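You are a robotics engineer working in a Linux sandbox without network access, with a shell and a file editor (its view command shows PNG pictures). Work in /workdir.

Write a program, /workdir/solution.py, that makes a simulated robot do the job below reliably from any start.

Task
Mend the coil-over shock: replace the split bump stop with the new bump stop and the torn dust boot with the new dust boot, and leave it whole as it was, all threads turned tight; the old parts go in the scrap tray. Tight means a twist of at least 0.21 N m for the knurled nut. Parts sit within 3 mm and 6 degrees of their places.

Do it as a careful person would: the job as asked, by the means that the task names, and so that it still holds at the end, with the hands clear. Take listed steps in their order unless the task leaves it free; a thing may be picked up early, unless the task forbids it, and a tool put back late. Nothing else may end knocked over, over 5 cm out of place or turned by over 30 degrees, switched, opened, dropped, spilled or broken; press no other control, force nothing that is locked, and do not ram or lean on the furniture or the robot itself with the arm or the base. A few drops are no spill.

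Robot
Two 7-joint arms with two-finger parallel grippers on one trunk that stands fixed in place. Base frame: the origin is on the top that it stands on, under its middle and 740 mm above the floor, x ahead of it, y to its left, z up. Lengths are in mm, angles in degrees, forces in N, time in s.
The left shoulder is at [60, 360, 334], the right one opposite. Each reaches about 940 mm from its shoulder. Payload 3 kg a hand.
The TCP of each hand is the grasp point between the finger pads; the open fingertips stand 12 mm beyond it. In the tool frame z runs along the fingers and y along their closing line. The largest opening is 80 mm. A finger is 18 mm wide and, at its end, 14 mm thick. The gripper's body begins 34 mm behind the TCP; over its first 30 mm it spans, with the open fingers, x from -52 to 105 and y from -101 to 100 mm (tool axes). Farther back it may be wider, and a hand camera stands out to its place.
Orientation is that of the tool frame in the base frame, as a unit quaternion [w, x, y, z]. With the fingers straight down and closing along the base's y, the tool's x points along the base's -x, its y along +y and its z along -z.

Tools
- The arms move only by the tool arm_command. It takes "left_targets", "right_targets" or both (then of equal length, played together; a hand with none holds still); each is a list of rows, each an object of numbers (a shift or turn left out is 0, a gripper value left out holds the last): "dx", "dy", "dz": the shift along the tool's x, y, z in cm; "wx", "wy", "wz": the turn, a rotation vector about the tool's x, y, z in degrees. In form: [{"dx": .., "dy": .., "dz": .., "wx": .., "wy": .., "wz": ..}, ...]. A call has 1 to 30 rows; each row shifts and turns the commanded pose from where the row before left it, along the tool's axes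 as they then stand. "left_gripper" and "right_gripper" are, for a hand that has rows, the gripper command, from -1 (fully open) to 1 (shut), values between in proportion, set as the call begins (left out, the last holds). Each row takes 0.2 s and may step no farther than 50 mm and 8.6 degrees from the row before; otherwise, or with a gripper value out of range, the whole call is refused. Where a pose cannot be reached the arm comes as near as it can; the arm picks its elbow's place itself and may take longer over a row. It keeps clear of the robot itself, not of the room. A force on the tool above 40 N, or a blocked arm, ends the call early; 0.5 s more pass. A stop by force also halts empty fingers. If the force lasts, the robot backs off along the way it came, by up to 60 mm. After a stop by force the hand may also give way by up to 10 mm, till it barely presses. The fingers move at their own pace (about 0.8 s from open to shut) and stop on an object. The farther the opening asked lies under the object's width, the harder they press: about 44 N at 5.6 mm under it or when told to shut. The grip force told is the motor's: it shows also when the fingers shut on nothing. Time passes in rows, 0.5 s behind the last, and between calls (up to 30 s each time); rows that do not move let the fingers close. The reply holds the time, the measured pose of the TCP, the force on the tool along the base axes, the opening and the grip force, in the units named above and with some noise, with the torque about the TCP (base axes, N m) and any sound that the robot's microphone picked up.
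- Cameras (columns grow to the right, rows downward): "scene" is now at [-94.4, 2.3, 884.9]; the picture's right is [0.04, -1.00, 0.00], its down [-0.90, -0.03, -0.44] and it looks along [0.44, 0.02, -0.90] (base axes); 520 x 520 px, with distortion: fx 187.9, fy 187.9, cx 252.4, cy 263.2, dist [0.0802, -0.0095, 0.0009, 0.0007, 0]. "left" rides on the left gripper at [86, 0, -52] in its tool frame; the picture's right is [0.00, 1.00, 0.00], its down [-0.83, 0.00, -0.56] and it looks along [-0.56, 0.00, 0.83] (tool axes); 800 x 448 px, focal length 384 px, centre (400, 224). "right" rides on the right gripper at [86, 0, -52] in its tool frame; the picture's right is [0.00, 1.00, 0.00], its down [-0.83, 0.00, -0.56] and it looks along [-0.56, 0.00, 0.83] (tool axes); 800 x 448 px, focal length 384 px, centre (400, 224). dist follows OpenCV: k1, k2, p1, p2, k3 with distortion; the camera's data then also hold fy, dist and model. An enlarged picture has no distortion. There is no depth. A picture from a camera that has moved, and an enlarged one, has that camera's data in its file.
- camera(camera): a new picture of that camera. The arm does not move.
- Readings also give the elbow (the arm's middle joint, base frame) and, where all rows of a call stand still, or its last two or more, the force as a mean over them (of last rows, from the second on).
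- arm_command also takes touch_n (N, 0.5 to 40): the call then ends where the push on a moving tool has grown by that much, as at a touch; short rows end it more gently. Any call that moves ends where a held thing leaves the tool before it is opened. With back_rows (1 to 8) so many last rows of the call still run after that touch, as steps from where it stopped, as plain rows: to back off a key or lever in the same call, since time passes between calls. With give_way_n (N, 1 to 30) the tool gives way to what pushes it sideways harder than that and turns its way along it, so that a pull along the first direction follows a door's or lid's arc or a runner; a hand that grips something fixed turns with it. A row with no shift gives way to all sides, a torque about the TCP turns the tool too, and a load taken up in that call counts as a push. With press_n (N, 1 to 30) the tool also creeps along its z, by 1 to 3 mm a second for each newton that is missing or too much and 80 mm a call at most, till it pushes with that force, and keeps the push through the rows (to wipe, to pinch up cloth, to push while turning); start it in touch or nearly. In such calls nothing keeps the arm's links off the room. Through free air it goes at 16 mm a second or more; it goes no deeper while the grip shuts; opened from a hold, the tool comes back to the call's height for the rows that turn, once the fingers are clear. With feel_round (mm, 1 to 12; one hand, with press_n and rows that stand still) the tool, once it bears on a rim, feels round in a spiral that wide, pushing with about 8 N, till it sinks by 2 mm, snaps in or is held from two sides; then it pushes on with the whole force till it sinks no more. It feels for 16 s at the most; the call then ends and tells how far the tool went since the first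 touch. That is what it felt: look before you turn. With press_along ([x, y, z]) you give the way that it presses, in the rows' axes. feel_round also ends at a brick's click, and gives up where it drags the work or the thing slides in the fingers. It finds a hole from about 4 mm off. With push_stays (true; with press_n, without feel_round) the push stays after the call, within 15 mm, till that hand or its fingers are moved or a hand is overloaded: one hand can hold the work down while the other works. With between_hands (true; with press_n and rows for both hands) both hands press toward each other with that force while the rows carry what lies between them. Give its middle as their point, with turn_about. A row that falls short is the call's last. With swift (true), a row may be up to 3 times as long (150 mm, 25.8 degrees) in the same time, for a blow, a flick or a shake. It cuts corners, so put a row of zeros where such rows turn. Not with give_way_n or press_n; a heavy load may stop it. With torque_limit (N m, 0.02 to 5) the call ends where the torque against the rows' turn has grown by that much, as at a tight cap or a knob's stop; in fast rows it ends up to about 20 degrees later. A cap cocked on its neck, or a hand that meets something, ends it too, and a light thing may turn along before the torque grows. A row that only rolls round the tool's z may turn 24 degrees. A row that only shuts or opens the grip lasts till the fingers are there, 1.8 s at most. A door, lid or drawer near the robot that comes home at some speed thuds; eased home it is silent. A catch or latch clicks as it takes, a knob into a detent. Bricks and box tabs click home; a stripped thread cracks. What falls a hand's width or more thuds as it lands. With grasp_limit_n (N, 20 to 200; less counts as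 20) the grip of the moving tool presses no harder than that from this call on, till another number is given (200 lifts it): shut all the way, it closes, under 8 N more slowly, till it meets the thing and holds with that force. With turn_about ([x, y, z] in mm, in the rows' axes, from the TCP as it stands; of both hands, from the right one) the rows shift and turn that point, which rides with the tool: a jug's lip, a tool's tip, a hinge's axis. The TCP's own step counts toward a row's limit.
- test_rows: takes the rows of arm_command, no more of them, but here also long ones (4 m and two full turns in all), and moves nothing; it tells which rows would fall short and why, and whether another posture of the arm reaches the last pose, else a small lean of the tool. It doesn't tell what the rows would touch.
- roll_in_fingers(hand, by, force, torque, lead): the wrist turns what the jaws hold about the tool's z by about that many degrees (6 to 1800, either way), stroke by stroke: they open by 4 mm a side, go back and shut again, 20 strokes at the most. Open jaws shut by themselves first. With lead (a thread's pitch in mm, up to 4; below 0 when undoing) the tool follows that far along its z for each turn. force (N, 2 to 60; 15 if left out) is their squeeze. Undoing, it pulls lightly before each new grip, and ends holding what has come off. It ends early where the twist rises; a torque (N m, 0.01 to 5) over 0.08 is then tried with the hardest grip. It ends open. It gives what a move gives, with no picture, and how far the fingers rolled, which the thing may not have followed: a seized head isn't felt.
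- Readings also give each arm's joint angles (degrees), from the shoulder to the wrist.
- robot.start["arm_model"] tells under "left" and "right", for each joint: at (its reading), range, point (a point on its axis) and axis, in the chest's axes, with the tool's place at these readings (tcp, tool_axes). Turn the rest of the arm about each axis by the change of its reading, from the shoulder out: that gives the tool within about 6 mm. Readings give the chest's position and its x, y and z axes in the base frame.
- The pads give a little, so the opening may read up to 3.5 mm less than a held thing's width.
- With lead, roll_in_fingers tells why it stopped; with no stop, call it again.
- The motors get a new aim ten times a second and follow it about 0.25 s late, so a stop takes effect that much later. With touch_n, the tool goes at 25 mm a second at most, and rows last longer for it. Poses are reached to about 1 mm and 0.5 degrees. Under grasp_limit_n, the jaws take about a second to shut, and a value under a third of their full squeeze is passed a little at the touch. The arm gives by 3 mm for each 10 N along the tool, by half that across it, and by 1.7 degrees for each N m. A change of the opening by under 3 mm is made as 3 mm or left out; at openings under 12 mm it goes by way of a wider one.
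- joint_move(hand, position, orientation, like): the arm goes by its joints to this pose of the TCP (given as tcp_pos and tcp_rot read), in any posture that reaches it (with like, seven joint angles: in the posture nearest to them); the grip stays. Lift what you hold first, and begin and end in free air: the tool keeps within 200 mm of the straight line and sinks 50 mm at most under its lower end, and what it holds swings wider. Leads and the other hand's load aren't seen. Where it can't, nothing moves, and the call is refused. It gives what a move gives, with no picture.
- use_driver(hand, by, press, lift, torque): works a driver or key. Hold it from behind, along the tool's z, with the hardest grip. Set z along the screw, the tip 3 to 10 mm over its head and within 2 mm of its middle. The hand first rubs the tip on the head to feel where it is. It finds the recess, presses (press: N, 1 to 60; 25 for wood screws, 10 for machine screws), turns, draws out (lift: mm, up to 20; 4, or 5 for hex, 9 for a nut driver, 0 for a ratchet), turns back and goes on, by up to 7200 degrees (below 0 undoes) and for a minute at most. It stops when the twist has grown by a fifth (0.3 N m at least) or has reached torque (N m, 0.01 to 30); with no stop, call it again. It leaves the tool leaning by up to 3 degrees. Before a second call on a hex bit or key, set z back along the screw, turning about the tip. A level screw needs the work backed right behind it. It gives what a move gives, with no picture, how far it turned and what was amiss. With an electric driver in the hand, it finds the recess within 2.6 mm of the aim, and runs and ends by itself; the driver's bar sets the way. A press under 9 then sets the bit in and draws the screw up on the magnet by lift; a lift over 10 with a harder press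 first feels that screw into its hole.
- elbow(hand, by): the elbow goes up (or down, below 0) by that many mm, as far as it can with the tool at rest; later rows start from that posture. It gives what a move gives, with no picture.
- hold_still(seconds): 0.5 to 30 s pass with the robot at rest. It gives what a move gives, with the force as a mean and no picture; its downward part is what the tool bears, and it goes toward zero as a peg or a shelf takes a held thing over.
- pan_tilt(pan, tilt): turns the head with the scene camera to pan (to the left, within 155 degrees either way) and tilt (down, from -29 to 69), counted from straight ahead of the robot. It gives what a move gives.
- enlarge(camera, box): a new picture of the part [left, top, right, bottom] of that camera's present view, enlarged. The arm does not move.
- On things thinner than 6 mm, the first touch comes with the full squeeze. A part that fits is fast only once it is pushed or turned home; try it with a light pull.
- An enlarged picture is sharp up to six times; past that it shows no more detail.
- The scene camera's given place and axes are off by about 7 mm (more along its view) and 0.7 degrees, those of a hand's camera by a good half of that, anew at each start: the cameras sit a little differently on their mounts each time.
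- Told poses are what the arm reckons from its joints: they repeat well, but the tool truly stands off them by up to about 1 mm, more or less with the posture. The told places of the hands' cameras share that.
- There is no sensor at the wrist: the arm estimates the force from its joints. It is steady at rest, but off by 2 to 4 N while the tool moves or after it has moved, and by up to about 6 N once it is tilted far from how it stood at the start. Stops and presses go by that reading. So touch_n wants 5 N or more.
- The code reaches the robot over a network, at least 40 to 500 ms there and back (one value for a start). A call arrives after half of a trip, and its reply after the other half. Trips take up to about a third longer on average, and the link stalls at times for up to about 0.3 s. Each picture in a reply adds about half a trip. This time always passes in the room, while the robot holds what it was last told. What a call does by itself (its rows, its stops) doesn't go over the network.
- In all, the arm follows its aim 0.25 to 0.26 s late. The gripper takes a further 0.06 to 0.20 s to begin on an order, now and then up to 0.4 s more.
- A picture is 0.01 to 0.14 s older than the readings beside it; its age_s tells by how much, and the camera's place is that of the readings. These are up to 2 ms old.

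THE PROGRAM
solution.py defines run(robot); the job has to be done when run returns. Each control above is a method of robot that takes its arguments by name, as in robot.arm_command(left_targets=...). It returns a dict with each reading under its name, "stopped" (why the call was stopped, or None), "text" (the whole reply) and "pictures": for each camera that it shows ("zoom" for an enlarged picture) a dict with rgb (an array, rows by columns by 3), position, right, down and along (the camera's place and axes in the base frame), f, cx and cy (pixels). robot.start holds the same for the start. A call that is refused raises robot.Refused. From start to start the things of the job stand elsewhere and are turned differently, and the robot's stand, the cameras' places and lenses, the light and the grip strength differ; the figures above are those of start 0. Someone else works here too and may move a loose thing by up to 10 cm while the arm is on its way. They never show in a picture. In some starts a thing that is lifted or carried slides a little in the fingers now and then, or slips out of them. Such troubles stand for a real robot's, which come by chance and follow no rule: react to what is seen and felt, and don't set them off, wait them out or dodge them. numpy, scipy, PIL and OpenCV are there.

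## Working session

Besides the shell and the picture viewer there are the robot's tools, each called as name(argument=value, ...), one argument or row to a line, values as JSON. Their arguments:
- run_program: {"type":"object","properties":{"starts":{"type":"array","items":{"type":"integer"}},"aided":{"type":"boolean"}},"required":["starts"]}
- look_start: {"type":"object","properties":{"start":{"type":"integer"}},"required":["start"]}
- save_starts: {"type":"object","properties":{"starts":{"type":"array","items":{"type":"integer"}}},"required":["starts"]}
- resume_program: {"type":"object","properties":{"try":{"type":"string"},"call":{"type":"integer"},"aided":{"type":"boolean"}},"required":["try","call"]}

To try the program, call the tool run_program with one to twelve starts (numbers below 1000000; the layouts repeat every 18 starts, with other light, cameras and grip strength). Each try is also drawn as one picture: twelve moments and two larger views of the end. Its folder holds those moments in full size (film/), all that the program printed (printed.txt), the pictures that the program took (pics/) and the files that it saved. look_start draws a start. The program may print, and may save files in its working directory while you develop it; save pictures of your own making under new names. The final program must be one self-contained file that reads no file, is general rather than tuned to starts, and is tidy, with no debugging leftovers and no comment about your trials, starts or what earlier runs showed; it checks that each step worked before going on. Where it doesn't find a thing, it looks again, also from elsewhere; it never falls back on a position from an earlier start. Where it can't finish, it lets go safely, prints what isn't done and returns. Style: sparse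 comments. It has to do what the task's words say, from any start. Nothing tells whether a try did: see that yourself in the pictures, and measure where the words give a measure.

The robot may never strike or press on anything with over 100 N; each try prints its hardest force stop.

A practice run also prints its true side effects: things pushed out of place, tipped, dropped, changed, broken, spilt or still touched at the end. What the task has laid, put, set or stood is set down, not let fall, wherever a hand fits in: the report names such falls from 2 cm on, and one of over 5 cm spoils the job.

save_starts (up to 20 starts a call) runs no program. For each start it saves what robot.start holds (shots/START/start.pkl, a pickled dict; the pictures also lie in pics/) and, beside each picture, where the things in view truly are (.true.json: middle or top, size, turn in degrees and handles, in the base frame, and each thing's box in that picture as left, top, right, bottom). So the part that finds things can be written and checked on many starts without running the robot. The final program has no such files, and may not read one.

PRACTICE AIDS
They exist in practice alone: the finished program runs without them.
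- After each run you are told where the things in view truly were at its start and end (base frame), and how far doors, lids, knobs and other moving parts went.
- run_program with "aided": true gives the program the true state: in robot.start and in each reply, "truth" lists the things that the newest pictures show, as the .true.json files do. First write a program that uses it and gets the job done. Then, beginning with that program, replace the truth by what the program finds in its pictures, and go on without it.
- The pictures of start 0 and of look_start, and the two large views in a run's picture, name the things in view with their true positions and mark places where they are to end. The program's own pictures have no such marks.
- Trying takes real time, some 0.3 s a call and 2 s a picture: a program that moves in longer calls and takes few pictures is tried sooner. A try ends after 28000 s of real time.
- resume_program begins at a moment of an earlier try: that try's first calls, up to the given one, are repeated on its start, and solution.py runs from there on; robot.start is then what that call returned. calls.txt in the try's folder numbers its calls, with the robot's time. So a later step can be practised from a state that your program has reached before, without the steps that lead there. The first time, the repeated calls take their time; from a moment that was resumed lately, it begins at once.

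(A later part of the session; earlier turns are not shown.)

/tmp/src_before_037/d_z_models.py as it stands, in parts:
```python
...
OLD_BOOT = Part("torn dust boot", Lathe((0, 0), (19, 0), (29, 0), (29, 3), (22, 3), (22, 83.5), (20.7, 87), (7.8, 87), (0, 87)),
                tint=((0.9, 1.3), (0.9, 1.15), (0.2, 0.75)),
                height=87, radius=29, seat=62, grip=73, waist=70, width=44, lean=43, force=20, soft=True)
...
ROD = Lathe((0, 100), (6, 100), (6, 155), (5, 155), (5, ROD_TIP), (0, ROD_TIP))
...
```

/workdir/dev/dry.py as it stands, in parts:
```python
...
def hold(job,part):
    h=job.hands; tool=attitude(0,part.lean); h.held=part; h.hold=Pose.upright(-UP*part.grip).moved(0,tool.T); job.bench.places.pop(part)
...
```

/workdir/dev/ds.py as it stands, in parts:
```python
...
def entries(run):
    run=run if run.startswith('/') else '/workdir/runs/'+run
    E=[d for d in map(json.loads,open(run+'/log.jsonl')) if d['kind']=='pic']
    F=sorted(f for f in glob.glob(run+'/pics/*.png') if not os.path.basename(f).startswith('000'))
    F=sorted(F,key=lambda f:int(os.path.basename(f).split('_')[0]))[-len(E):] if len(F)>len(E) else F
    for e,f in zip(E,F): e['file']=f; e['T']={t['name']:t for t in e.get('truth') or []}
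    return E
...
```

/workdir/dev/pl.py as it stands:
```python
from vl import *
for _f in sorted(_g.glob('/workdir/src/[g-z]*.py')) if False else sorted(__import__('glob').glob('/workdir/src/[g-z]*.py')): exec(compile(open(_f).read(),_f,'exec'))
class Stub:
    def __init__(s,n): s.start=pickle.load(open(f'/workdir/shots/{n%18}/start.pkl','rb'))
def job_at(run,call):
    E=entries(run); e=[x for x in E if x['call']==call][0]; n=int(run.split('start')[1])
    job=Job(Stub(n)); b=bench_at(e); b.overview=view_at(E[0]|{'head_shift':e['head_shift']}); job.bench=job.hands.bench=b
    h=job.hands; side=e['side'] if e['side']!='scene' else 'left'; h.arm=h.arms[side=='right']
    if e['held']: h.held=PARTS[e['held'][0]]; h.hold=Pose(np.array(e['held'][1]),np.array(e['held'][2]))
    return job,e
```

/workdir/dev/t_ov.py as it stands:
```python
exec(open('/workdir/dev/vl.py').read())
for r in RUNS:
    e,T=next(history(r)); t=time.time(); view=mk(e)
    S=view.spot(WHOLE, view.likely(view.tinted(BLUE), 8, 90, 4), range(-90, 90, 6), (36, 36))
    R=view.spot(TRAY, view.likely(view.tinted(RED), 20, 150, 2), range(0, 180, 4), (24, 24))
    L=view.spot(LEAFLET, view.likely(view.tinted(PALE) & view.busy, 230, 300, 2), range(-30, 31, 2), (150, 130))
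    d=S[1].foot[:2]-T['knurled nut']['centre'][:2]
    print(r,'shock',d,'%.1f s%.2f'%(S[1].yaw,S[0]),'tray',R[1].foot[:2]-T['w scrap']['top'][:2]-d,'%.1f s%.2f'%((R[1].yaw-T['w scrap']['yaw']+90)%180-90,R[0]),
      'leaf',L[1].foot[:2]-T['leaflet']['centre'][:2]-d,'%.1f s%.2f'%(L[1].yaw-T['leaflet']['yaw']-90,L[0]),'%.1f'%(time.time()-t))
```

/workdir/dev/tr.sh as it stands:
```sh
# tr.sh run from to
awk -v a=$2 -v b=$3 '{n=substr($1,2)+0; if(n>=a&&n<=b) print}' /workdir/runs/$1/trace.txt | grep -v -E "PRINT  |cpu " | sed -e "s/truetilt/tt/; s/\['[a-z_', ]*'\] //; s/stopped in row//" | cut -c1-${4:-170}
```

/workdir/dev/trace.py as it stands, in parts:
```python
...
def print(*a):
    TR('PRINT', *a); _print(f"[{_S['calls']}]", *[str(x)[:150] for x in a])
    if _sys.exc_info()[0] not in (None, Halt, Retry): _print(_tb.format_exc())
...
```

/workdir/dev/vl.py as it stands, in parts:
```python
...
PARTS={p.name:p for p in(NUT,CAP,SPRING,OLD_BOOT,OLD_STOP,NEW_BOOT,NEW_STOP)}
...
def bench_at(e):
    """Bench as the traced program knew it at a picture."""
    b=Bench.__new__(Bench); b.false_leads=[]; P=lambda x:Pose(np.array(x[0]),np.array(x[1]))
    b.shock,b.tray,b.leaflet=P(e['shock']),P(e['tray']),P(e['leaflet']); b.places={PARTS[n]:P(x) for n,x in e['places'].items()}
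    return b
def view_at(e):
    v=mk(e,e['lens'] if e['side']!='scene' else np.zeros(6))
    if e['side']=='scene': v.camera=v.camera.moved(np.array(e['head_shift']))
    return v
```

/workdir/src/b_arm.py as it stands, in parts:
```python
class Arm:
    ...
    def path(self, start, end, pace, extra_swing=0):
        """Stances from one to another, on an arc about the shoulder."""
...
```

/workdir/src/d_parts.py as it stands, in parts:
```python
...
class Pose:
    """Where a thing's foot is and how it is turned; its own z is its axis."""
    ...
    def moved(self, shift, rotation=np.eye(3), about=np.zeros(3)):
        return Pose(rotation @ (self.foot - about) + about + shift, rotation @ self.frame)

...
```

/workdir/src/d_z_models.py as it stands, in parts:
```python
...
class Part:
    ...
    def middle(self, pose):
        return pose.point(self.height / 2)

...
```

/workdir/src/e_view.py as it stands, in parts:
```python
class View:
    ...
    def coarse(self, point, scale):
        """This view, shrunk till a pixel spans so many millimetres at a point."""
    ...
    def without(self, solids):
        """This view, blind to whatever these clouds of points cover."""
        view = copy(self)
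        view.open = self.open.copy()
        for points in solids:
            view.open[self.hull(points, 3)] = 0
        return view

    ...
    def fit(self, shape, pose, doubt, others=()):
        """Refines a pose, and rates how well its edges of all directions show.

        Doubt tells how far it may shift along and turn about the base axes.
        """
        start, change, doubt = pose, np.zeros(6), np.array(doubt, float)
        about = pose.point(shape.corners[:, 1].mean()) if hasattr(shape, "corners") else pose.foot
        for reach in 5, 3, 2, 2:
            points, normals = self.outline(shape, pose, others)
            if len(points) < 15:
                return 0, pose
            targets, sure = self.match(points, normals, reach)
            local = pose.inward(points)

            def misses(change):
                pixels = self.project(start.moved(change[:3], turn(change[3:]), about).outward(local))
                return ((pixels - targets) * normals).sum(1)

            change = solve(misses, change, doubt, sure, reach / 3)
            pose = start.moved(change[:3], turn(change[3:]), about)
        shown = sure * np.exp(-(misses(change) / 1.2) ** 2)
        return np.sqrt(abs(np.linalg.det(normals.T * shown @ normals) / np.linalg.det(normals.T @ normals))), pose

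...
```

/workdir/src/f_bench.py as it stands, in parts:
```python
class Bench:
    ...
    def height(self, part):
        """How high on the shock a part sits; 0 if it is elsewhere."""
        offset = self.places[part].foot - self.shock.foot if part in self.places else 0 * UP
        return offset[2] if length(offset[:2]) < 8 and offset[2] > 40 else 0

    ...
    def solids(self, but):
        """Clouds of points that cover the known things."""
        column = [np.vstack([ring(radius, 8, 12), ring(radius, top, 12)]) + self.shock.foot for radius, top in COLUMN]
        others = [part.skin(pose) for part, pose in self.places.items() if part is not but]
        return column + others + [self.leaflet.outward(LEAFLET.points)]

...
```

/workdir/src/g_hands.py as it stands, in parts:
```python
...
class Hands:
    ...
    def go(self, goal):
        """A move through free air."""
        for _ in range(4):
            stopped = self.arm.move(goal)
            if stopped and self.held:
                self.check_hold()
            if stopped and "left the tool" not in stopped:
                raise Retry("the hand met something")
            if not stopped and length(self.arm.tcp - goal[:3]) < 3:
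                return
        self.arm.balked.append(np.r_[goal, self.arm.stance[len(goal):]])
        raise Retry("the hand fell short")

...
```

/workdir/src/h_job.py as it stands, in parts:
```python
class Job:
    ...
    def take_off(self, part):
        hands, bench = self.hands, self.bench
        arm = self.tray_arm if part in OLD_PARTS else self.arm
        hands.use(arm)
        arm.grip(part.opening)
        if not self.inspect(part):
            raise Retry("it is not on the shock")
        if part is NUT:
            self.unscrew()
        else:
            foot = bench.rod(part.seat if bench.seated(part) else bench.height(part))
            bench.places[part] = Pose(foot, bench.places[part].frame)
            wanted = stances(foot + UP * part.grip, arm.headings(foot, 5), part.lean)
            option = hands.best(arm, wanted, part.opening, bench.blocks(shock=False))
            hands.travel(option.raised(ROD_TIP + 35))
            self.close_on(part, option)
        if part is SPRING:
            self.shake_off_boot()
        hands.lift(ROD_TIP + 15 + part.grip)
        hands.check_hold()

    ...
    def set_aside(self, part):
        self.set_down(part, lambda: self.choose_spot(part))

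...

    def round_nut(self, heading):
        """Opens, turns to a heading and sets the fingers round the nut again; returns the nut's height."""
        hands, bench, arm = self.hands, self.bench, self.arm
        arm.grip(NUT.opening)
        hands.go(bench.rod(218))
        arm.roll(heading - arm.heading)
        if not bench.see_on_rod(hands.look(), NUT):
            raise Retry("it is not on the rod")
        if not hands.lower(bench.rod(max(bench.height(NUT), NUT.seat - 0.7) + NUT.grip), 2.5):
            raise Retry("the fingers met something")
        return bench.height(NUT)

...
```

```bash
cd /workdir/dev; cat > /tmp/t.py <<'P'
import sys; sys.path.insert(0,'/workdir/dev')
from pl import *
import collections,inspect
src=open('/workdir/src/e_view.py').read().replace("        return np.sqrt(abs(","        LAST.append(np.mean(shown))\n        return np.sqrt(abs(")
LAST=[]; exec(src,sys.modules['vl'].__dict__); sys.modules['vl'].LAST=LAST
R=collections.defaultdict(list)
for r in sys.argv[1:]:
    E=entries(r)
    for e,n in zip(E,E[1:]):
        if e['side']=='scene' or not e['shock'] or not any(e['lens']): continue
        v=view_at(e); b=bench_at(n); tag=e['tag'].split('/')[-1]
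        if tag=='check_hold' and n['held'] and e['held']:
            part=PARTS[n['held'][0]]; hold=Pose(np.array(n['held'][1]),np.array(n['held'][2]))
            squash=np.diag([1,min(1,(e['width']+1)/part.width) if part.soft else 1,1])
            pose=Pose(hold.foot,squash@hold.frame).moved(np.array(e['tcp']),np.array(e['tool']))
            s,p=v.fit(part.shape,pose,(3,3,3,1.5,1.5,min(part.shape.spin,1)))
            R['hold',part.name].append((LAST[-1],s))
        elif tag in('inspect','round_nut','shake_off_boot'):
            for part in b.places:
                if b.height(part) and part.name in e['step'] or (tag=='shake_off_boot' and part is OLD_BOOT):
                    s,p=v.fit(part.shape,b.places[part],(.5,.5,3,.5,.5,part.shape.spin),[(ROD,b.shock)]); R[tag,part.name].append((LAST[-1],s))
        elif tag in('pick_up','set_down'):
            for part in b.places:
                if not b.height(part) and part.name in e['step']:
                    w=v.without(b.solids(part)).coarse(part.middle(b.places[part]),part.size/170)
                    s,p=w.fit(part.shape,b.places[part],(4,4,.3,.05,.05,part.shape.spin)); R['loose',part.name].append((LAST[-1],s))
for k,x in sorted(R.items()):
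    x=np.array(x); print(k,len(x),'old',np.percentile(x[:,0],[0,5,50]),'new',np.percentile(x[:,1],[0,5,50]))
P
(python3 /tmp/t.py 034_start{19,21,24,26,29,30,33,25} > /tmp/a.txt &  python3 t_ov.py > /tmp/b.txt; wait); cat /tmp/a.txt /tmp/b.txt
```

```text
('hold', 'coil spring') 62 old [0.15 0.45 0.65] new [0.14 0.46 0.64]
('hold', 'knurled nut') 63 old [0.39 0.46 0.65] new [0.33 0.47 0.63]
('hold', 'new bump stop') 27 old [0.37 0.43 0.64] new [0.37 0.42 0.64]
('hold', 'new dust boot') 28 old [0.54 0.56 0.67] new [0.52 0.57 0.66]
('hold', 'split bump stop') 24 old [0.41 0.41 0.55] new [0.4  0.41 0.56]
('hold', 'spring top cap') 48 old [0.56 0.65 0.72] new [0.57 0.66 0.73]
('hold', 'torn dust boot') 24 old [0.51 0.51 0.61] new [0.51 0.51 0.62]
('inspect', 'coil spring') 9 old [0.33 0.39 0.49] new [0.32 0.38 0.5 ]
('inspect', 'knurled nut') 17 old [0.54 0.56 0.64] new [0.52 0.54 0.64]
('inspect', 'new bump stop') 8 old [0.48 0.48 0.53] new [0.47 0.47 0.53]
('inspect', 'new dust boot') 8 old [0.61 0.61 0.7 ] new [0.61 0.61 0.67]
('inspect', 'spring top cap') 8 old [0.67 0.68 0.77] new [0.67 0.68 0.77]
('loose', 'coil spring') 18 old [0.07 0.42 0.7 ] new [0.07 0.38 0.68]
('loose', 'knurled nut') 25 old [0.45 0.56 0.63] new [0.11 0.56 0.63]
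('loose', 'new bump stop') 12 old [0.57 0.59 0.63] new [0.56 0.58 0.63]
('loose', 'new dust boot') 10 old [0.68 0.68 0.74] new [0.68 0.69 0.73]
('loose', 'split bump stop') 8 old [0.59 0.6  0.63] new [0.59 0.6  0.63]
('loose', 'spring top cap') 16 old [0.57 0.57 0.7 ] new [0.57 0.57 0.7 ]
('loose', 'torn dust boot') 8 old [0.65 0.67 0.73] new [0.65 0.67 0.73]
('round_nut', 'knurled nut') 126 old [0.4  0.43 0.57] new [0.37 0.42 0.55]
('shake_off_boot', 'torn dust boot') 12 old [0.28 0.29 0.42] new [0.28 0.29 0.42]
023_start1 shock [ 2.43 11.45] -0.2 s0.70 tray [-1.06  0.05] 0.1 s0.57 leaf [ 2.34 -3.14] -0.3 s0.59 9.1
023_start2 shock [-4.25  0.18] -0.2 s0.72 tray [ 2.9  -3.71] -0.3 s0.58 leaf [-0.45 -1.89] -0.3 s0.64 9.4
023_start3 shock [-7.91 -4.27] -0.3 s0.68 tray [-1.6 -1.8] -0.5 s0.51 leaf [ 1.   -0.61] 0.4 s0.55 8.8
023_start4 shock [-1.34 -0.78] -0.5 s0.72 tray [ 0.6  -1.05] -0.1 s0.57 leaf [-3.41 -1.84] -0.4 s0.67 8.8
025_start5 shock [-14.36  13.96] -0.4 s0.68 tray [-2.06 -2.95] -1.0 s0.55 leaf [-9.78 -1.2 ] -1.1 s0.47 9.4
025_start6 shock [0.31 9.52] 0.0 s0.69 tray [-4.02  0.98] 0.7 s0.51 leaf [5.46 2.26] 0.3 s0.61 8.6
025_start7 shock [1.62 1.34] -0.0 s0.66 tray [-2.53  0.38] 0.9 s0.60 leaf [-1.13  0.24] -0.0 s0.59 8.3
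025_start8 shock [20.29 -3.4 ] -0.0 s0.65 tray [-2.02 -5.87] 0.4 s0.51 leaf [0.62 1.79] 0.3 s0.65 8.8
025_start9 shock [ 2.85 -9.6 ] 0.8 s0.64 tray [-4.17  2.87] -0.5 s0.49 leaf [11.37 -2.2 ] 0.4 s0.61 8.5
025_start10 shock [-4.12  3.14] 0.8 s0.60 tray [-4.43 -1.2 ] 0.2 s0.56 leaf [11.69  0.15] 0.7 s0.56 9.1
025_start11 shock [-0.79  0.28] -0.3 s0.69 tray [-0.61  0.1 ] -1.1 s0.53 leaf [ 0.93 -3.9 ] 0.0 s0.60 8.7
025_start12 shock [-2.2   4.01] -0.0 s0.63 tray [-1.9   1.56] -0.1 s0.58 leaf [3.58 3.58] -0.0 s0.55 7.4
025_start13 shock [-7.49  8.04] -0.0 s0.64 tray [-2.61 -0.07] -0.3 s0.55 leaf [-4.05 -0.51] -1.1 s0.63 7.7
025_start14 shock [ 3.21 -2.58] 0.3 s0.65 tray [-5.84 -3.62] -0.6 s0.54 leaf [-2.54  3.08] 0.8 s0.60 8.3
025_start16 shock [14.18 -2.59] -1.2 s0.64 tray [-2.37 -0.85] 0.4 s0.51 leaf [ 9.49 -1.06] -0.3 s0.71 8.6
025_start17 shock [ 5.06 -7.56] -0.1 s0.69 tray [-2.51 -2.69] -0.3 s0.52 leaf [0.26 0.35] -0.1 s0.50 8.6
```

```bash
cd /workdir; python3 dev/undef.py | head; sh dev/mk.sh dev
```

```text
unused step lattice
unused opening finger_points
unused section finger_points
unused side finger_points
unused elbow link_points
unused eye edges
unused points contains
unused eye edges
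undefined self top
undefined pose top
1699 solution.py
```

run_program(
  starts=[20,21,22,25,26,28,29,30,34,18,23,27],
  aided=true,
)

```text
start 20: the program ran to its end; ended at 882 s after 489 calls; force stops 0; side effects: none; picture: runs/037_start20/film.png
truly, at the start (base frame, mm): new bump stop middle [294.0, -158.0, 13.0], turned -107.0 degrees; new dust boot middle [258.0, -394.0, 44.0], turned 56.0 degrees; coil spring middle [230.0, -50.0, 114.0], turned -90.0 degrees; spring top cap middle [230.0, -50.0, 169.0], turned -90.0 degrees; knurled nut middle [230.0, -50.0, 188.0], turned -90.0 degrees; w scrap top [327.0, 198.0, 4.0], turned -57.0 degrees; leaflet middle [469.0, -224.0, 133.0], turned -83.0 degrees
truly, at the end (base frame, mm): new dust boot middle [230.0, -50.0, 106.0], turned 59.0 degrees; coil spring middle [231.0, -51.0, 114.0], turned -90.0 degrees; spring top cap middle [230.0, -50.0, 168.0], turned -89.0 degrees; knurled nut middle [230.0, -50.0, 187.0], turned -52.0 degrees; split bump stop middle [347.0, 211.0, 17.0], turned -86.0 degrees; torn dust boot middle [279.0, 215.0, 48.0], turned -92.0 degrees; w scrap top [327.0, 198.0, 4.0], turned -57.0 degrees
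[489] Done: the shock has its new bump stop and dust boot, and the old ones are in the scrap tray.
[489] calls 489 robot s 878.5 cpu s 88

start 21: the program ran to its end; ended at 704 s after 448 calls; force stops 0; side effects: none; picture: runs/037_start21/film.png
truly, at the start (base frame, mm): new bump stop middle [277.0, -269.0, 13.0], turned -158.0 degrees; new dust boot middle [132.0, -65.0, 44.0], turned -141.0 degrees; coil spring middle [330.0, 0.0, 114.0], turned -90.0 degrees; spring top cap middle [330.0, 0.0, 169.0], turned -90.0 degrees; knurled nut middle [330.0, 0.0, 188.0], turned -90.0 degrees; torn dust boot middle [330.0, 0.0, 106.0], turned -90.0 degrees; w scrap top [296.0, 263.0, 4.0], turned -102.0 degrees; leaflet middle [587.0, -244.0, 133.0], turned -84.0 degrees; scrap tray middle [296.0, 263.0, 18.0], turned -102.0 degrees
truly, at the end (base frame, mm): new dust boot middle [330.0, 0.0, 106.0], turned -143.0 degrees; coil spring middle [330.0, 0.0, 114.0], turned -90.0 degrees; spring top cap middle [331.0, 0.0, 168.0], turned -90.0 degrees; knurled nut middle [330.0, 0.0, 187.0], turned -88.0 degrees; split bump stop middle [319.0, 259.0, 17.0], turned -124.0 degrees; torn dust boot middle [255.0, 232.0, 48.0], turned -90.0 degrees
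[448] Done: the shock has its new bump stop and dust boot, and the old ones are in the scrap tray.
[448] calls 448 robot s 701.9 cpu s 47

start 22: the program ran to its end; ended at 4074 s after 1553 calls; force stops 0; side effects: none; picture: runs/037_start22/film.png
truly, at the start (base frame, mm): new bump stop middle [457.0, 63.0, 13.0], turned 19.0 degrees; new dust boot middle [278.0, -192.0, 44.0], turned -31.0 degrees; coil spring middle [330.0, 0.0, 114.0], turned -90.0 degrees; spring top cap middle [330.0, 0.0, 169.0], turned -90.0 degrees; knurled nut middle [330.0, 0.0, 188.0], turned -90.0 degrees; torn dust boot middle [330.0, 0.0, 106.0], turned -90.0 degrees; w scrap top [433.0, 284.0, 4.0], turned -120.0 degrees; leaflet middle [601.0, -142.0, 133.0], turned -90.0 degrees
truly, at the end (base frame, mm): new bump stop middle [300.0, 167.0, 15.0], turned 1.0 degrees; new dust boot middle [278.0, -192.0, 44.0], turned -31.0 degrees; coil spring middle [390.0, -240.0, 49.0], turned -88.0 degrees; spring top cap middle [196.0, -106.0, 11.0], turned -31.0 degrees; knurled nut middle [184.0, 2.0, 8.0], turned -117.0 degrees; split bump stop middle [454.0, 273.0, 17.0], turned -40.0 degrees; torn dust boot middle [383.0, 263.0, 48.0], turned -94.0 degrees; w scrap top [433.0, 284.0, 4.0], turned -120.0 degrees
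[225]    [225] heard: thud
[226] Trying again to fit the new bump stop: it slipped out of the fingers
[242] Trying again to fit the new bump stop: it is not where it was
[418] Trying again to fit the new bump stop: it does not get there
[531]    [531] heard: thud
[532] Trying again to fit the new bump stop: it slipped out of the fingers
[702] Trying again to fit the new bump stop: it does not get there
[870] Trying again to fit the new bump stop: it does not get there
[1038] Trying again to fit the new bump stop: it does not get there
[1208] Trying again to fit the new bump stop: it does not get there
[1379] Trying again to fit the new bump stop: it does not get there
[1550] Stopped: too many attempts to fit the new bump stop. Not done: fit the new bump stop; fit the new dust boot; fit the coil spring; fit the spring top cap; screw the knurled nut tight; look into the scrap tray; chec
[1553] calls 1553 robot s 4073.9 cpu s 2273

start 25: the program ran to its end; ended at 992 s after 650 calls; force stops 0; side effects: none; picture: runs/037_start25/film.png
truly, at the start (base frame, mm): new bump stop middle [295.0, -267.0, 13.0], turned 86.0 degrees; new dust boot middle [376.0, -211.0, 44.0], turned -62.0 degrees; coil spring middle [330.0, 0.0, 114.0], turned -90.0 degrees; spring top cap middle [330.0, 0.0, 169.0], turned -90.0 degrees; knurled nut middle [330.0, 0.0, 188.0], turned -90.0 degrees; torn dust boot middle [330.0, 0.0, 106.0], turned -90.0 degrees; w scrap top [450.0, 291.0, 4.0], turned -130.0 degrees; leaflet middle [603.0, -178.0, 133.0], turned -92.0 degrees
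truly, at the end (base frame, mm): new dust boot middle [331.0, 0.0, 106.0], turned -58.0 degrees; coil spring middle [330.0, 0.0, 114.0], turned -180.0 degrees; spring top cap middle [330.0, 0.0, 169.0], turned -88.0 degrees; knurled nut middle [330.0, 0.0, 188.0], turned 169.0 degrees; split bump stop middle [468.0, 276.0, 17.0], turned -38.0 degrees; torn dust boot middle [396.0, 278.0, 48.0], turned -90.0 degrees
[107]    [107] heard: thud
[108] Trying again to take off the knurled nut: it slipped out of the fingers
[151] Trying again to take off the coil spring: it slipped out of the fingers
[650] Done: the shock has its new bump stop and dust boot, and the old ones are in the scrap tray.
[650] calls 650 robot s 989.7 cpu s 98

start 26: the program ran to its end; ended at 794 s after 430 calls; force stops 0; side effects: none; picture: runs/037_start26/film.png
truly, at the start (base frame, mm): new bump stop middle [426.0, -296.0, 13.0], turned -108.0 degrees; new dust boot middle [376.0, -146.0, 44.0], turned 48.0 degrees; coil spring middle [330.0, 0.0, 114.0], turned -90.0 degrees; spring top cap middle [330.0, 0.0, 169.0], turned -90.0 degrees; knurled nut middle [330.0, 0.0, 188.0], turned -90.0 degrees; torn dust boot middle [330.0, 0.0, 106.0], turned -90.0 degrees; w scrap top [362.0, 304.0, 4.0], turned -108.0 degrees; leaflet middle [586.0, -95.0, 133.0], turned -93.0 degrees; scrap tray middle [362.0, 304.0, 18.0], turned -108.0 degrees
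truly, at the end (base frame, mm): new dust boot middle [330.0, 0.0, 106.0], turned 47.0 degrees; coil spring middle [329.0, 1.0, 114.0], turned -91.0 degrees; spring top cap middle [331.0, 0.0, 168.0], turned -91.0 degrees; knurled nut middle [330.0, 0.0, 187.0], turned -87.0 degrees; split bump stop middle [351.0, 276.0, 17.0], turned -74.0 degrees; torn dust boot middle [407.0, 332.0, 48.0], turned -91.0 degrees; w scrap top [362.0, 304.0, 4.0], turned -108.0 degrees
[430] Done: the shock has its new bump stop and dust boot, and the old ones are in the scrap tray.
[430] calls 430 robot s 788.9 cpu s 58

start 28: the program ran to its end; ended at 790 s after 460 calls; force stops 0; side effects: none; picture: runs/037_start28/film.png
truly, at the start (base frame, mm): new bump stop middle [322.0, -408.0, 13.0], turned 90.0 degrees; new dust boot middle [311.0, -123.0, 44.0], turned 152.0 degrees; coil spring middle [330.0, 0.0, 114.0], turned -90.0 degrees; spring top cap middle [330.0, 0.0, 169.0], turned -90.0 degrees; knurled nut middle [330.0, 0.0, 188.0], turned -90.0 degrees; torn dust boot middle [330.0, 0.0, 106.0], turned -90.0 degrees; w scrap top [256.0, 235.0, 4.0], turned -60.0 degrees; leaflet middle [536.0, -269.0, 133.0], turned -102.0 degrees
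truly, at the end (base frame, mm): new dust boot middle [330.0, -1.0, 106.0], turned 147.0 degrees; coil spring middle [330.0, -1.0, 114.0], turned -91.0 degrees; spring top cap middle [330.0, 0.0, 168.0], turned -92.0 degrees; knurled nut middle [330.0, 0.0, 187.0], turned 0.0 degrees; split bump stop middle [260.0, 183.0, 17.0], turned 11.0 degrees; torn dust boot middle [267.0, 287.0, 48.0], turned -91.0 degrees; w scrap top [256.0, 236.0, 4.0], turned -60.0 degrees
[460] Done: the shock has its new bump stop and dust boot, and the old ones are in the scrap tray.
[460] calls 460 robot s 786.7 cpu s 57

start 29: the program ran to its end; ended at 914 s after 531 calls; force stops 0; side effects: none; picture: runs/037_start29/film.png
truly, at the start (base frame, mm): new bump stop middle [426.0, 144.0, 13.0], turned -11.0 degrees; new dust boot middle [329.0, -145.0, 44.0], turned -166.0 degrees; coil spring middle [330.0, 100.0, 114.0], turned -90.0 degrees; spring top cap middle [330.0, 100.0, 169.0], turned -90.0 degrees; knurled nut middle [330.0, 100.0, 188.0], turned -90.0 degrees; torn dust boot middle [330.0, 100.0, 106.0], turned -90.0 degrees; w scrap top [343.0, 288.0, 4.0], turned -98.0 degrees; leaflet middle [573.0, -95.0, 133.0], turned -87.0 degrees
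truly, at the end (base frame, mm): new dust boot middle [330.0, 100.0, 106.0], turned -167.0 degrees; coil spring middle [330.0, 100.0, 114.0], turned -89.0 degrees; spring top cap middle [330.0, 101.0, 168.0], turned -89.0 degrees; knurled nut middle [330.0, 100.0, 187.0], turned -55.0 degrees; split bump stop middle [339.0, 259.0, 17.0], turned -75.0 degrees; torn dust boot middle [381.0, 322.0, 48.0], turned -85.0 degrees; w scrap top [344.0, 289.0, 4.0], turned -99.0 degrees
[245] Trying again to fit the new bump stop: the fingers met something
[257] Trying again to fit the new bump stop: the fingers met something
[269] Trying again to fit the new bump stop: the fingers met something
[531] Done: the shock has its new bump stop and dust boot, and the old ones are in the scrap tray.
[531] calls 531 robot s 911.0 cpu s 121

start 30: the program ran to its end; ended at 1068 s after 608 calls; force stops 0; side effects: none; picture: runs/037_start30/film.png
truly, at the start (base frame, mm): new bump stop middle [293.0, -82.0, 13.0], turned 116.0 degrees; new dust boot middle [151.0, 28.0, 44.0], turned 71.0 degrees; coil spring middle [330.0, 100.0, 114.0], turned -90.0 degrees; spring top cap middle [330.0, 100.0, 169.0], turned -90.0 degrees; knurled nut middle [330.0, 100.0, 188.0], turned -90.0 degrees; torn dust boot middle [330.0, 100.0, 106.0], turned -90.0 degrees; w scrap top [387.0, 397.0, 4.0], turned -105.0 degrees; leaflet middle [603.0, -7.0, 133.0], turned -89.0 degrees
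truly, at the end (base frame, mm): new dust boot middle [330.0, 100.0, 106.0], turned 66.0 degrees; coil spring middle [331.0, 100.0, 114.0], turned -90.0 degrees; spring top cap middle [330.0, 101.0, 168.0], turned -91.0 degrees; knurled nut middle [330.0, 100.0, 187.0], turned 69.0 degrees; split bump stop middle [380.0, 448.0, 17.0], turned -81.0 degrees; torn dust boot middle [403.0, 351.0, 48.0], turned -88.0 degrees; w scrap top [387.0, 397.0, 4.0], turned -105.0 degrees
[608] Done: the shock has its new bump stop and dust boot, and the old ones are in the scrap tray.
[608] calls 608 robot s 1062.5 cpu s 77

start 34: the program ran to its end; ended at 984 s after 517 calls; force stops 0; side effects: none; picture: runs/037_start34/film.png
truly, at the start (base frame, mm): new bump stop middle [343.0, -176.0, 13.0], turned 133.0 degrees; new dust boot middle [207.0, -240.0, 44.0], turned 157.0 degrees; coil spring middle [280.0, -150.0, 114.0], turned -90.0 degrees; spring top cap middle [280.0, -150.0, 169.0], turned -90.0 degrees; knurled nut middle [280.0, -150.0, 188.0], turned -90.0 degrees; torn dust boot middle [280.0, -150.0, 106.0], turned -90.0 degrees; w scrap top [175.0, 139.0, 4.0], turned -83.0 degrees; leaflet middle [528.0, -373.0, 133.0], turned -99.0 degrees
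truly, at the end (base frame, mm): new dust boot middle [281.0, -150.0, 106.0], turned -66.0 degrees; coil spring middle [280.0, -150.0, 114.0], turned -93.0 degrees; spring top cap middle [280.0, -150.0, 168.0], turned -53.0 degrees; knurled nut middle [280.0, -150.0, 187.0], turned 136.0 degrees; split bump stop middle [219.0, 170.0, 17.0], turned -92.0 degrees; torn dust boot middle [210.0, 98.0, 48.0], turned -89.0 degrees; w scrap top [177.0, 138.0, 4.0], turned -84.0 degrees; leaflet middle [528.0, -373.0, 133.0], turned -99.0 degrees
[136]    [136] heard: thud
[137] Trying again to take off the spring top cap: it slipped out of the fingers
[517] Done: the shock has its new bump stop and dust boot, and the old ones are in the scrap tray.
[517] calls 517 robot s 979.1 cpu s 115

start 18: the program ran to its end; ended at 870 s after 486 calls; force stops 0; side effects: none; picture: runs/037_start18/film.png
truly, at the start (base frame, mm): new bump stop middle [294.0, -146.0, 13.0], turned 115.0 degrees; new dust boot middle [152.0, -3.0, 44.0], turned -106.0 degrees; coil spring middle [280.0, -50.0, 114.0], turned -90.0 degrees; spring top cap middle [280.0, -50.0, 169.0], turned -90.0 degrees; knurled nut middle [280.0, -50.0, 188.0], turned -90.0 degrees; torn dust boot middle [280.0, -50.0, 106.0], turned -90.0 degrees; w scrap top [242.0, 172.0, 4.0], turned -52.0 degrees; leaflet middle [517.0, -319.0, 133.0], turned -98.0 degrees
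truly, at the end (base frame, mm): new dust boot middle [280.0, -51.0, 106.0], turned -105.0 degrees; coil spring middle [281.0, -51.0, 114.0], turned -89.0 degrees; spring top cap middle [280.0, -50.0, 168.0], turned -89.0 degrees; knurled nut middle [280.0, -50.0, 187.0], turned -81.0 degrees; split bump stop middle [239.0, 138.0, 17.0], turned 94.0 degrees; torn dust boot middle [237.0, 218.0, 48.0], turned -92.0 degrees; w scrap top [242.0, 173.0, 4.0], turned -52.0 degrees
[486] Done: the shock has its new bump stop and dust boot, and the old ones are in the scrap tray.
[486] calls 486 robot s 867.1 cpu s 73

start 23: the program ran to its end; ended at 910 s after 503 calls; force stops 0; side effects: none; picture: runs/037_start23/film.png
truly, at the start (base frame, mm): new bump stop middle [214.0, -341.0, 13.0], turned -20.0 degrees; new dust boot middle [311.0, -220.0, 44.0], turned -64.0 degrees; coil spring middle [280.0, -50.0, 114.0], turned -90.0 degrees; spring top cap middle [280.0, -50.0, 169.0], turned -90.0 degrees; knurled nut middle [280.0, -50.0, 188.0], turned -90.0 degrees; torn dust boot middle [280.0, -50.0, 106.0], turned -90.0 degrees; w scrap top [225.0, 117.0, 4.0], turned -54.0 degrees; leaflet middle [525.0, -234.0, 133.0], turned -100.0 degrees
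truly, at the end (base frame, mm): new dust boot middle [280.0, -50.0, 106.0], turned -61.0 degrees; coil spring middle [281.0, -49.0, 114.0], turned -91.0 degrees; spring top cap middle [281.0, -50.0, 168.0], turned -61.0 degrees; knurled nut middle [280.0, -50.0, 187.0], turned 57.0 degrees; split bump stop middle [245.0, 89.0, 17.0], turned -153.0 degrees; torn dust boot middle [226.0, 167.0, 48.0], turned -92.0 degrees; w scrap top [225.0, 117.0, 4.0], turned -54.0 degrees
[122]    [122] heard: thud
[123] Trying again to take off the spring top cap: it slipped out of the fingers
[282]    [282] heard: thud
[283] Trying again to fit the coil spring: it slipped out of the fingers
[295] Trying again to fit the coil spring: the fingers met something
[503] Done: the shock has its new bump stop and dust boot, and the old ones are in the scrap tray.
[503] calls 503 robot s 907.3 cpu s 189

start 27: the program ran to its end; ended at 676 s after 413 calls; force stops 0; side effects: none; picture: runs/037_start27/film.png
truly, at the start (base frame, mm): new bump stop middle [465.0, -147.0, 13.0], turned -26.0 degrees; new dust boot middle [340.0, -341.0, 44.0], turned -3.0 degrees; coil spring middle [330.0, -100.0, 114.0], turned -90.0 degrees; spring top cap middle [330.0, -100.0, 169.0], turned -90.0 degrees; knurled nut middle [330.0, -100.0, 188.0], turned -90.0 degrees; torn dust boot middle [330.0, -100.0, 106.0], turned -90.0 degrees; w scrap top [271.0, 207.0, 4.0], turned -100.0 degrees; leaflet middle [614.0, -350.0, 133.0], turned -90.0 degrees
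truly, at the end (base frame, mm): new dust boot middle [330.0, -100.0, 106.0], turned -3.0 degrees; coil spring middle [330.0, -100.0, 114.0], turned -91.0 degrees; spring top cap middle [330.0, -100.0, 169.0], turned -91.0 degrees; knurled nut middle [323.0, -84.0, 184.0], turned 164.0 degrees; split bump stop middle [281.0, 263.0, 17.0], turned -28.0 degrees; torn dust boot middle [293.0, 160.0, 48.0], turned -84.0 degrees; w scrap top [271.0, 207.0, 4.0], turned -101.0 degrees; leaflet middle [614.0, -350.0, 133.0], turned -90.0 degrees
[380] Trying again to screw the knurled nut tight: it is not on the rod
[410] Stopped: cannot get at the knurled nut. Not done: screw the knurled nut tight; look into the scrap tray; check that the torn dust boot is in the scrap tray; check that the split bump stop is in the sc
[413] calls 413 robot s 675.8 cpu s 95
```

```bash
cd /workdir; sh dev/mk.sh final; sh dev/tr.sh 037_start25 380 650 170 | grep -v choose_grip | tail -45; echo; sh dev/tr.sh 037_start27 350 413 200
```

```text
1618 solution.py
[446 729s]   hold knurled nut w 29.0 [-1.52, -0.76, 6.69] lean 0.62 at [180.4, 1.6, 29.8] tilt 0 err [-0.6, -0.4, -1.2] tt 1
[450 735s]   see knurled nut 0.68 OK at [181.2, 2.8, 8.0] tilt 0 err [0.2, -0.2, -0.0] tt 0
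[450 735s] pick_up knurled nut
[454 738s]   see knurled nut 0.66 OK at [181.1, 2.9, 8.0] tilt 0 err [0.1, -0.1, 0.0] tt 0
[456 741s]   see knurled nut 0.61 OK at [181.5, 2.5, 8.0] tilt 0 err [0.5, -0.5, -0.0] tt 0
[460 748s]   hold knurled nut w 29.0 [-0.07, -0.63, 5.13] lean -0.0 at [181.2, 3.3, 8.2] tilt 0 err [0.2, 0.3, 0.2] tt 0
[462 750s]   hold knurled nut w 29.0 [-0.84, -0.49, 5.51] lean 0.11 at [180.7, 2.6, 32.7] tilt 0 err [-0.3, -0.4, -0.3] tt 0
[462 750s] screw_on knurled nut
[465 758s]   hold knurled nut w 29.0 [-2.01, 0.49, 5.77] lean 0.2 at [330.7, 2.3, 223.5] tilt 0 err [0.7, 0.3, -0.5] tt 0
[465 758s] set_down knurled nut
[465 758s]   choose_spot knurled nut left [181.6, 2.02, 13.78, -141.5, 0.2] room 35.02 open 41
[468 765s]   hold knurled nut w 29.0 [-0.84, -0.24, 5.74] lean 0.41 at [180.4, 1.8, 118.6] tilt 0 err [-0.6, -0.2, -0.4] tt 0
[471 767s]   hold knurled nut w 29.0 [-1.34, -0.79, 5.6] lean 0.44 at [180.4, 1.9, 30.0] tilt 0 err [-0.6, -0.1, -0.0] tt 0
[472 771s] stop:  13 (left hand): the force on the tool changed by as muc | screw_on/line_up/set_aside/set_down/lower/move
[475 773s]   see knurled nut 0.67 OK at [180.9, 2.8, 8.0] tilt 0 err [-0.1, -0.2, -0.0] tt 0
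[475 773s] pick_up knurled nut
[479 776s]   see knurled nut 0.66 OK at [180.6, 3.2, 8.0] tilt 0 err [-0.4, 0.2, -0.0] tt 0
[481 779s]   see knurled nut 0.59 OK at [181.0, 2.7, 8.0] tilt 0 err [-0.0, -0.3, -0.0] tt 0
[485 786s]   hold knurled nut w 29.0 [-0.06, -0.32, 4.67] lean -0.08 at [180.3, 3.3, 8.1] tilt 0 err [0.3, 0.3, 0.1] tt 0
[487 788s]   hold knurled nut w 29.0 [-0.31, -0.27, 5.36] lean 0.09 at [180.4, 3.0, 32.9] tilt 0 err [0.4, 0.0, -0.1] tt 0
[487 788s] screw_on knurled nut
[490 796s]   hold knurled nut w 29.0 [-1.36, 0.34, 5.03] lean 0.28 at [330.4, 1.9, 223.5] tilt 0 err [1.4, 0.9, -0.5] tt 0
[492 797s]   hold knurled nut w 29.0 [-1.11, 0.52, 5.2] lean 0.29 at [330.6, 1.2, 204.4] tilt 0 err [0.6, 0.2, -0.6] tt 0
[494 800s] stop:  6 (left hand): the force on the tool changed by as much | screw_on/lower/move
[498 808s] tighten (np.float64(-243.06642379400316), np.float64(46.93357620599684))
[503 814s]   see knurled nut 0.59 OK at [330.4, 0.4, 195.2] tilt 0 err [0.4, 0.4, 0.2] tt 0
[510 826s]   see knurled nut 0.58 OK at [330.5, 0.3, 194.1] tilt 0 err [0.5, 0.3, 0.1] tt 0
[513 832s] stop:  3 (left hand): the torque grew by the amount asked; the | screw_on/tighten/roll
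[517 835s]   see knurled nut 0.6 OK at [330.3, 0.5, 193.9] tilt 0 err [0.3, 0.5, -0.1] tt 0
[524 850s]   see knurled nut 0.6 OK at [330.4, 0.4, 192.7] tilt 0 err [0.4, 0.4, -0.3] tt 0
[531 864s]   see knurled nut 0.58 OK at [330.3, 0.4, 191.4] tilt 0 err [0.3, 0.4, -0.6] tt 0
[538 879s]   see knurled nut 0.62 OK at [330.3, 0.5, 190.5] tilt 0 err [0.3, 0.5, 0.5] tt 0
[545 894s]   see knurled nut 0.55 OK at [330.3, 0.4, 189.2] tilt 0 err [0.3, 0.4, 0.2] tt 0
[548 900s] stop:  3 (left hand): the torque grew by the amount asked; the | screw_on/tighten/roll
[552 903s]   see knurled nut 0.59 OK at [330.2, 0.5, 189.1] tilt 0 err [0.2, 0.5, 0.1] tt 0
[582 930s]   see knurled nut 0.54 OK at [330.2, 0.5, 188.8] tilt 0 err [0.2, 0.5, -0.2] tt 0
[612 957s]   see knurled nut 0.54 OK at [330.3, 0.4, 188.4] tilt 0 err [0.3, 0.4, 0.4] tt 0
[640 985s] inspect knurled nut
[642 986s]   see knurled nut 0.6 OK at [330.4, 0.4, 188.2] tilt 0 err [0.4, 0.4, 0.2] tt 0
[644 990s]   tray True [444.81, 288.3, -0.02] 50.74 [450.0, 291.0, 4.0] -130.0
[650 990s]   see torn dust boot 0.61 OK at [393.6, 274.8, 47.5] tilt 0 err [-2.4, -3.2, -0.5] tt 0
[650 990s]   see split bump stop 0.67 OK at [464.5, 274.1, 17.0] tilt 0 err [-3.5, -1.9, -0.0] tt 0
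[650 990s] ===== check that the torn dust boot is in the scrap tray
[650 990s] ===== check that the split bump stop is in the scrap tray
[650 990s] PRINT Done: the shock has its new bump stop and dust boot, and the old ones are in the scrap tray.

[351 569s] inspect spring top cap
[353 570s]   see spring top cap 0.73 OK at [330.7, -100.1, 169.4] tilt 0 err [0.7, -0.1, 0.4] tt 0
[353 570s] ===== screw the knurled nut tight
[353 570s] pick_up knurled nut
[353 570s]   choose_grip knurled nut left [178.04, -99.13, 13.49, 9.41, 0.0] room 30.33 open 52
[356 573s]   see knurled nut 0.62 OK at [179.0, -99.2, 8.0] tilt 0 err [1.0, 0.8, 0.0] tt 0
[356 573s]   see torn dust boot 0.47 NO at [293.8, 161.8, 47.5] tilt 0 err [0.8, 1.8, -0.5] tt 0
[356 573s]   see split bump stop 0.69 OK at [281.4, 265.2, 17.0] tilt 0 err [0.4, 2.2, 0.0] tt 0
[356 573s]   choose_grip knurled nut left [179.05, -99.22, 13.51, 9.52, 0.0] room 31.17 open 52
[358 576s]   see knurled nut 0.59 OK at [179.4, -99.2, 8.0] tilt 0 err [1.4, 0.8, -0.0] tt 0
[358 576s]   choose_grip knurled nut left [179.43, -99.21, 13.49, 9.57, 0.0] room 31.52 open 52
[362 583s]   hold knurled nut w 29.7 [0.87, 0.5, 4.64] lean 0.22 at [178.6, -99.2, 8.9] tilt 0 err [0.6, 0.8, 0.9] tt 0
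[364 584s]   hold knurled nut w 29.7 [-0.95, 0.76, 5.57] lean 0.37 at [179.9, -98.3, 32.8] tilt 1 err [1.9, 0.7, 0.8] tt 0
[364 584s] screw_on knurled nut
[367 587s]   hold knurled nut w 29.7 [-0.04, 0.04, 5.45] lean 0.38 at [330.6, -99.8, 223.6] tilt 0 err [1.6, 1.2, -0.4] tt 1
[369 588s]   hold knurled nut w 29.7 [-0.53, 0.11, 5.39] lean 0.43 at [331.3, -99.3, 205.7] tilt 0 err [1.3, 0.7, -0.3] tt 0
[371 592s] stop:  8 (left hand): the force on the tool changed by as much | screw_on/lower/move
[375 598s] tighten (np.float64(-249.52854770027136), np.float64(40.47145229972863))
[380 604s]   see knurled nut 0.07 NO at [330.5, -99.6, 186.2] tilt 0 err [7.5, -15.6, 2.2] tt 47
[380 604s] PRINT Trying again to screw the knurled nut tight: it is not on the rod
[382 607s] ===== screw the knurled nut tight
[382 607s] find knurled nut
[382 607s] inspect knurled nut
[384 607s]   see knurled nut 0.08 NO at [330.5, -99.7, 186.1] tilt 0 err [7.5, -15.7, 2.1] tt 47
[386 610s]   see knurled nut 0.13 NO at [330.5, -99.7, 186.2] tilt 0 err [7.5, -15.7, 2.2] tt 47
[387 610s]   see knurled nut 0.12 NO at [417.9, -685.0, 15.7] tilt 159 err [94.9, -601.0, -168.3] tt 47
[396 622s]   see knurled nut 0.33 NO at [194.1, 225.8, 16.4] tilt 107 err [-128.9, 309.8, -167.6] tt 47
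[396 622s] sweep knurled nut
[401 644s]   see knurled nut 0.37 NO at [264.0, -76.5, 14.8] tilt 82 err [-59.0, 7.5, -169.2] tt 47
[401 644s] use right
[405 655s]   see knurled nut 0.3 NO at [296.2, -114.1, 14.8] tilt 94 err [-26.8, -30.1, -169.2] tt 47
[410 665s]   see knurled nut 0.47 OK at [298.5, -88.4, 14.2] tilt 94 err [-24.5, -4.4, -169.8] tt 47
[410 665s] pick_up knurled nut
[410 665s]   choose_grip knurled nut right [288.44, -87.55, 23.46, 172.83, 58.0] room -3.75 open 41
[410 665s] PRINT Stopped: cannot get at the knurled nut. Not done: screw the knurled nut tight; look into the scrap tray; check that the torn dust boot is in the scrap tray; check that the split bump 
[410 665s] let_go 
```

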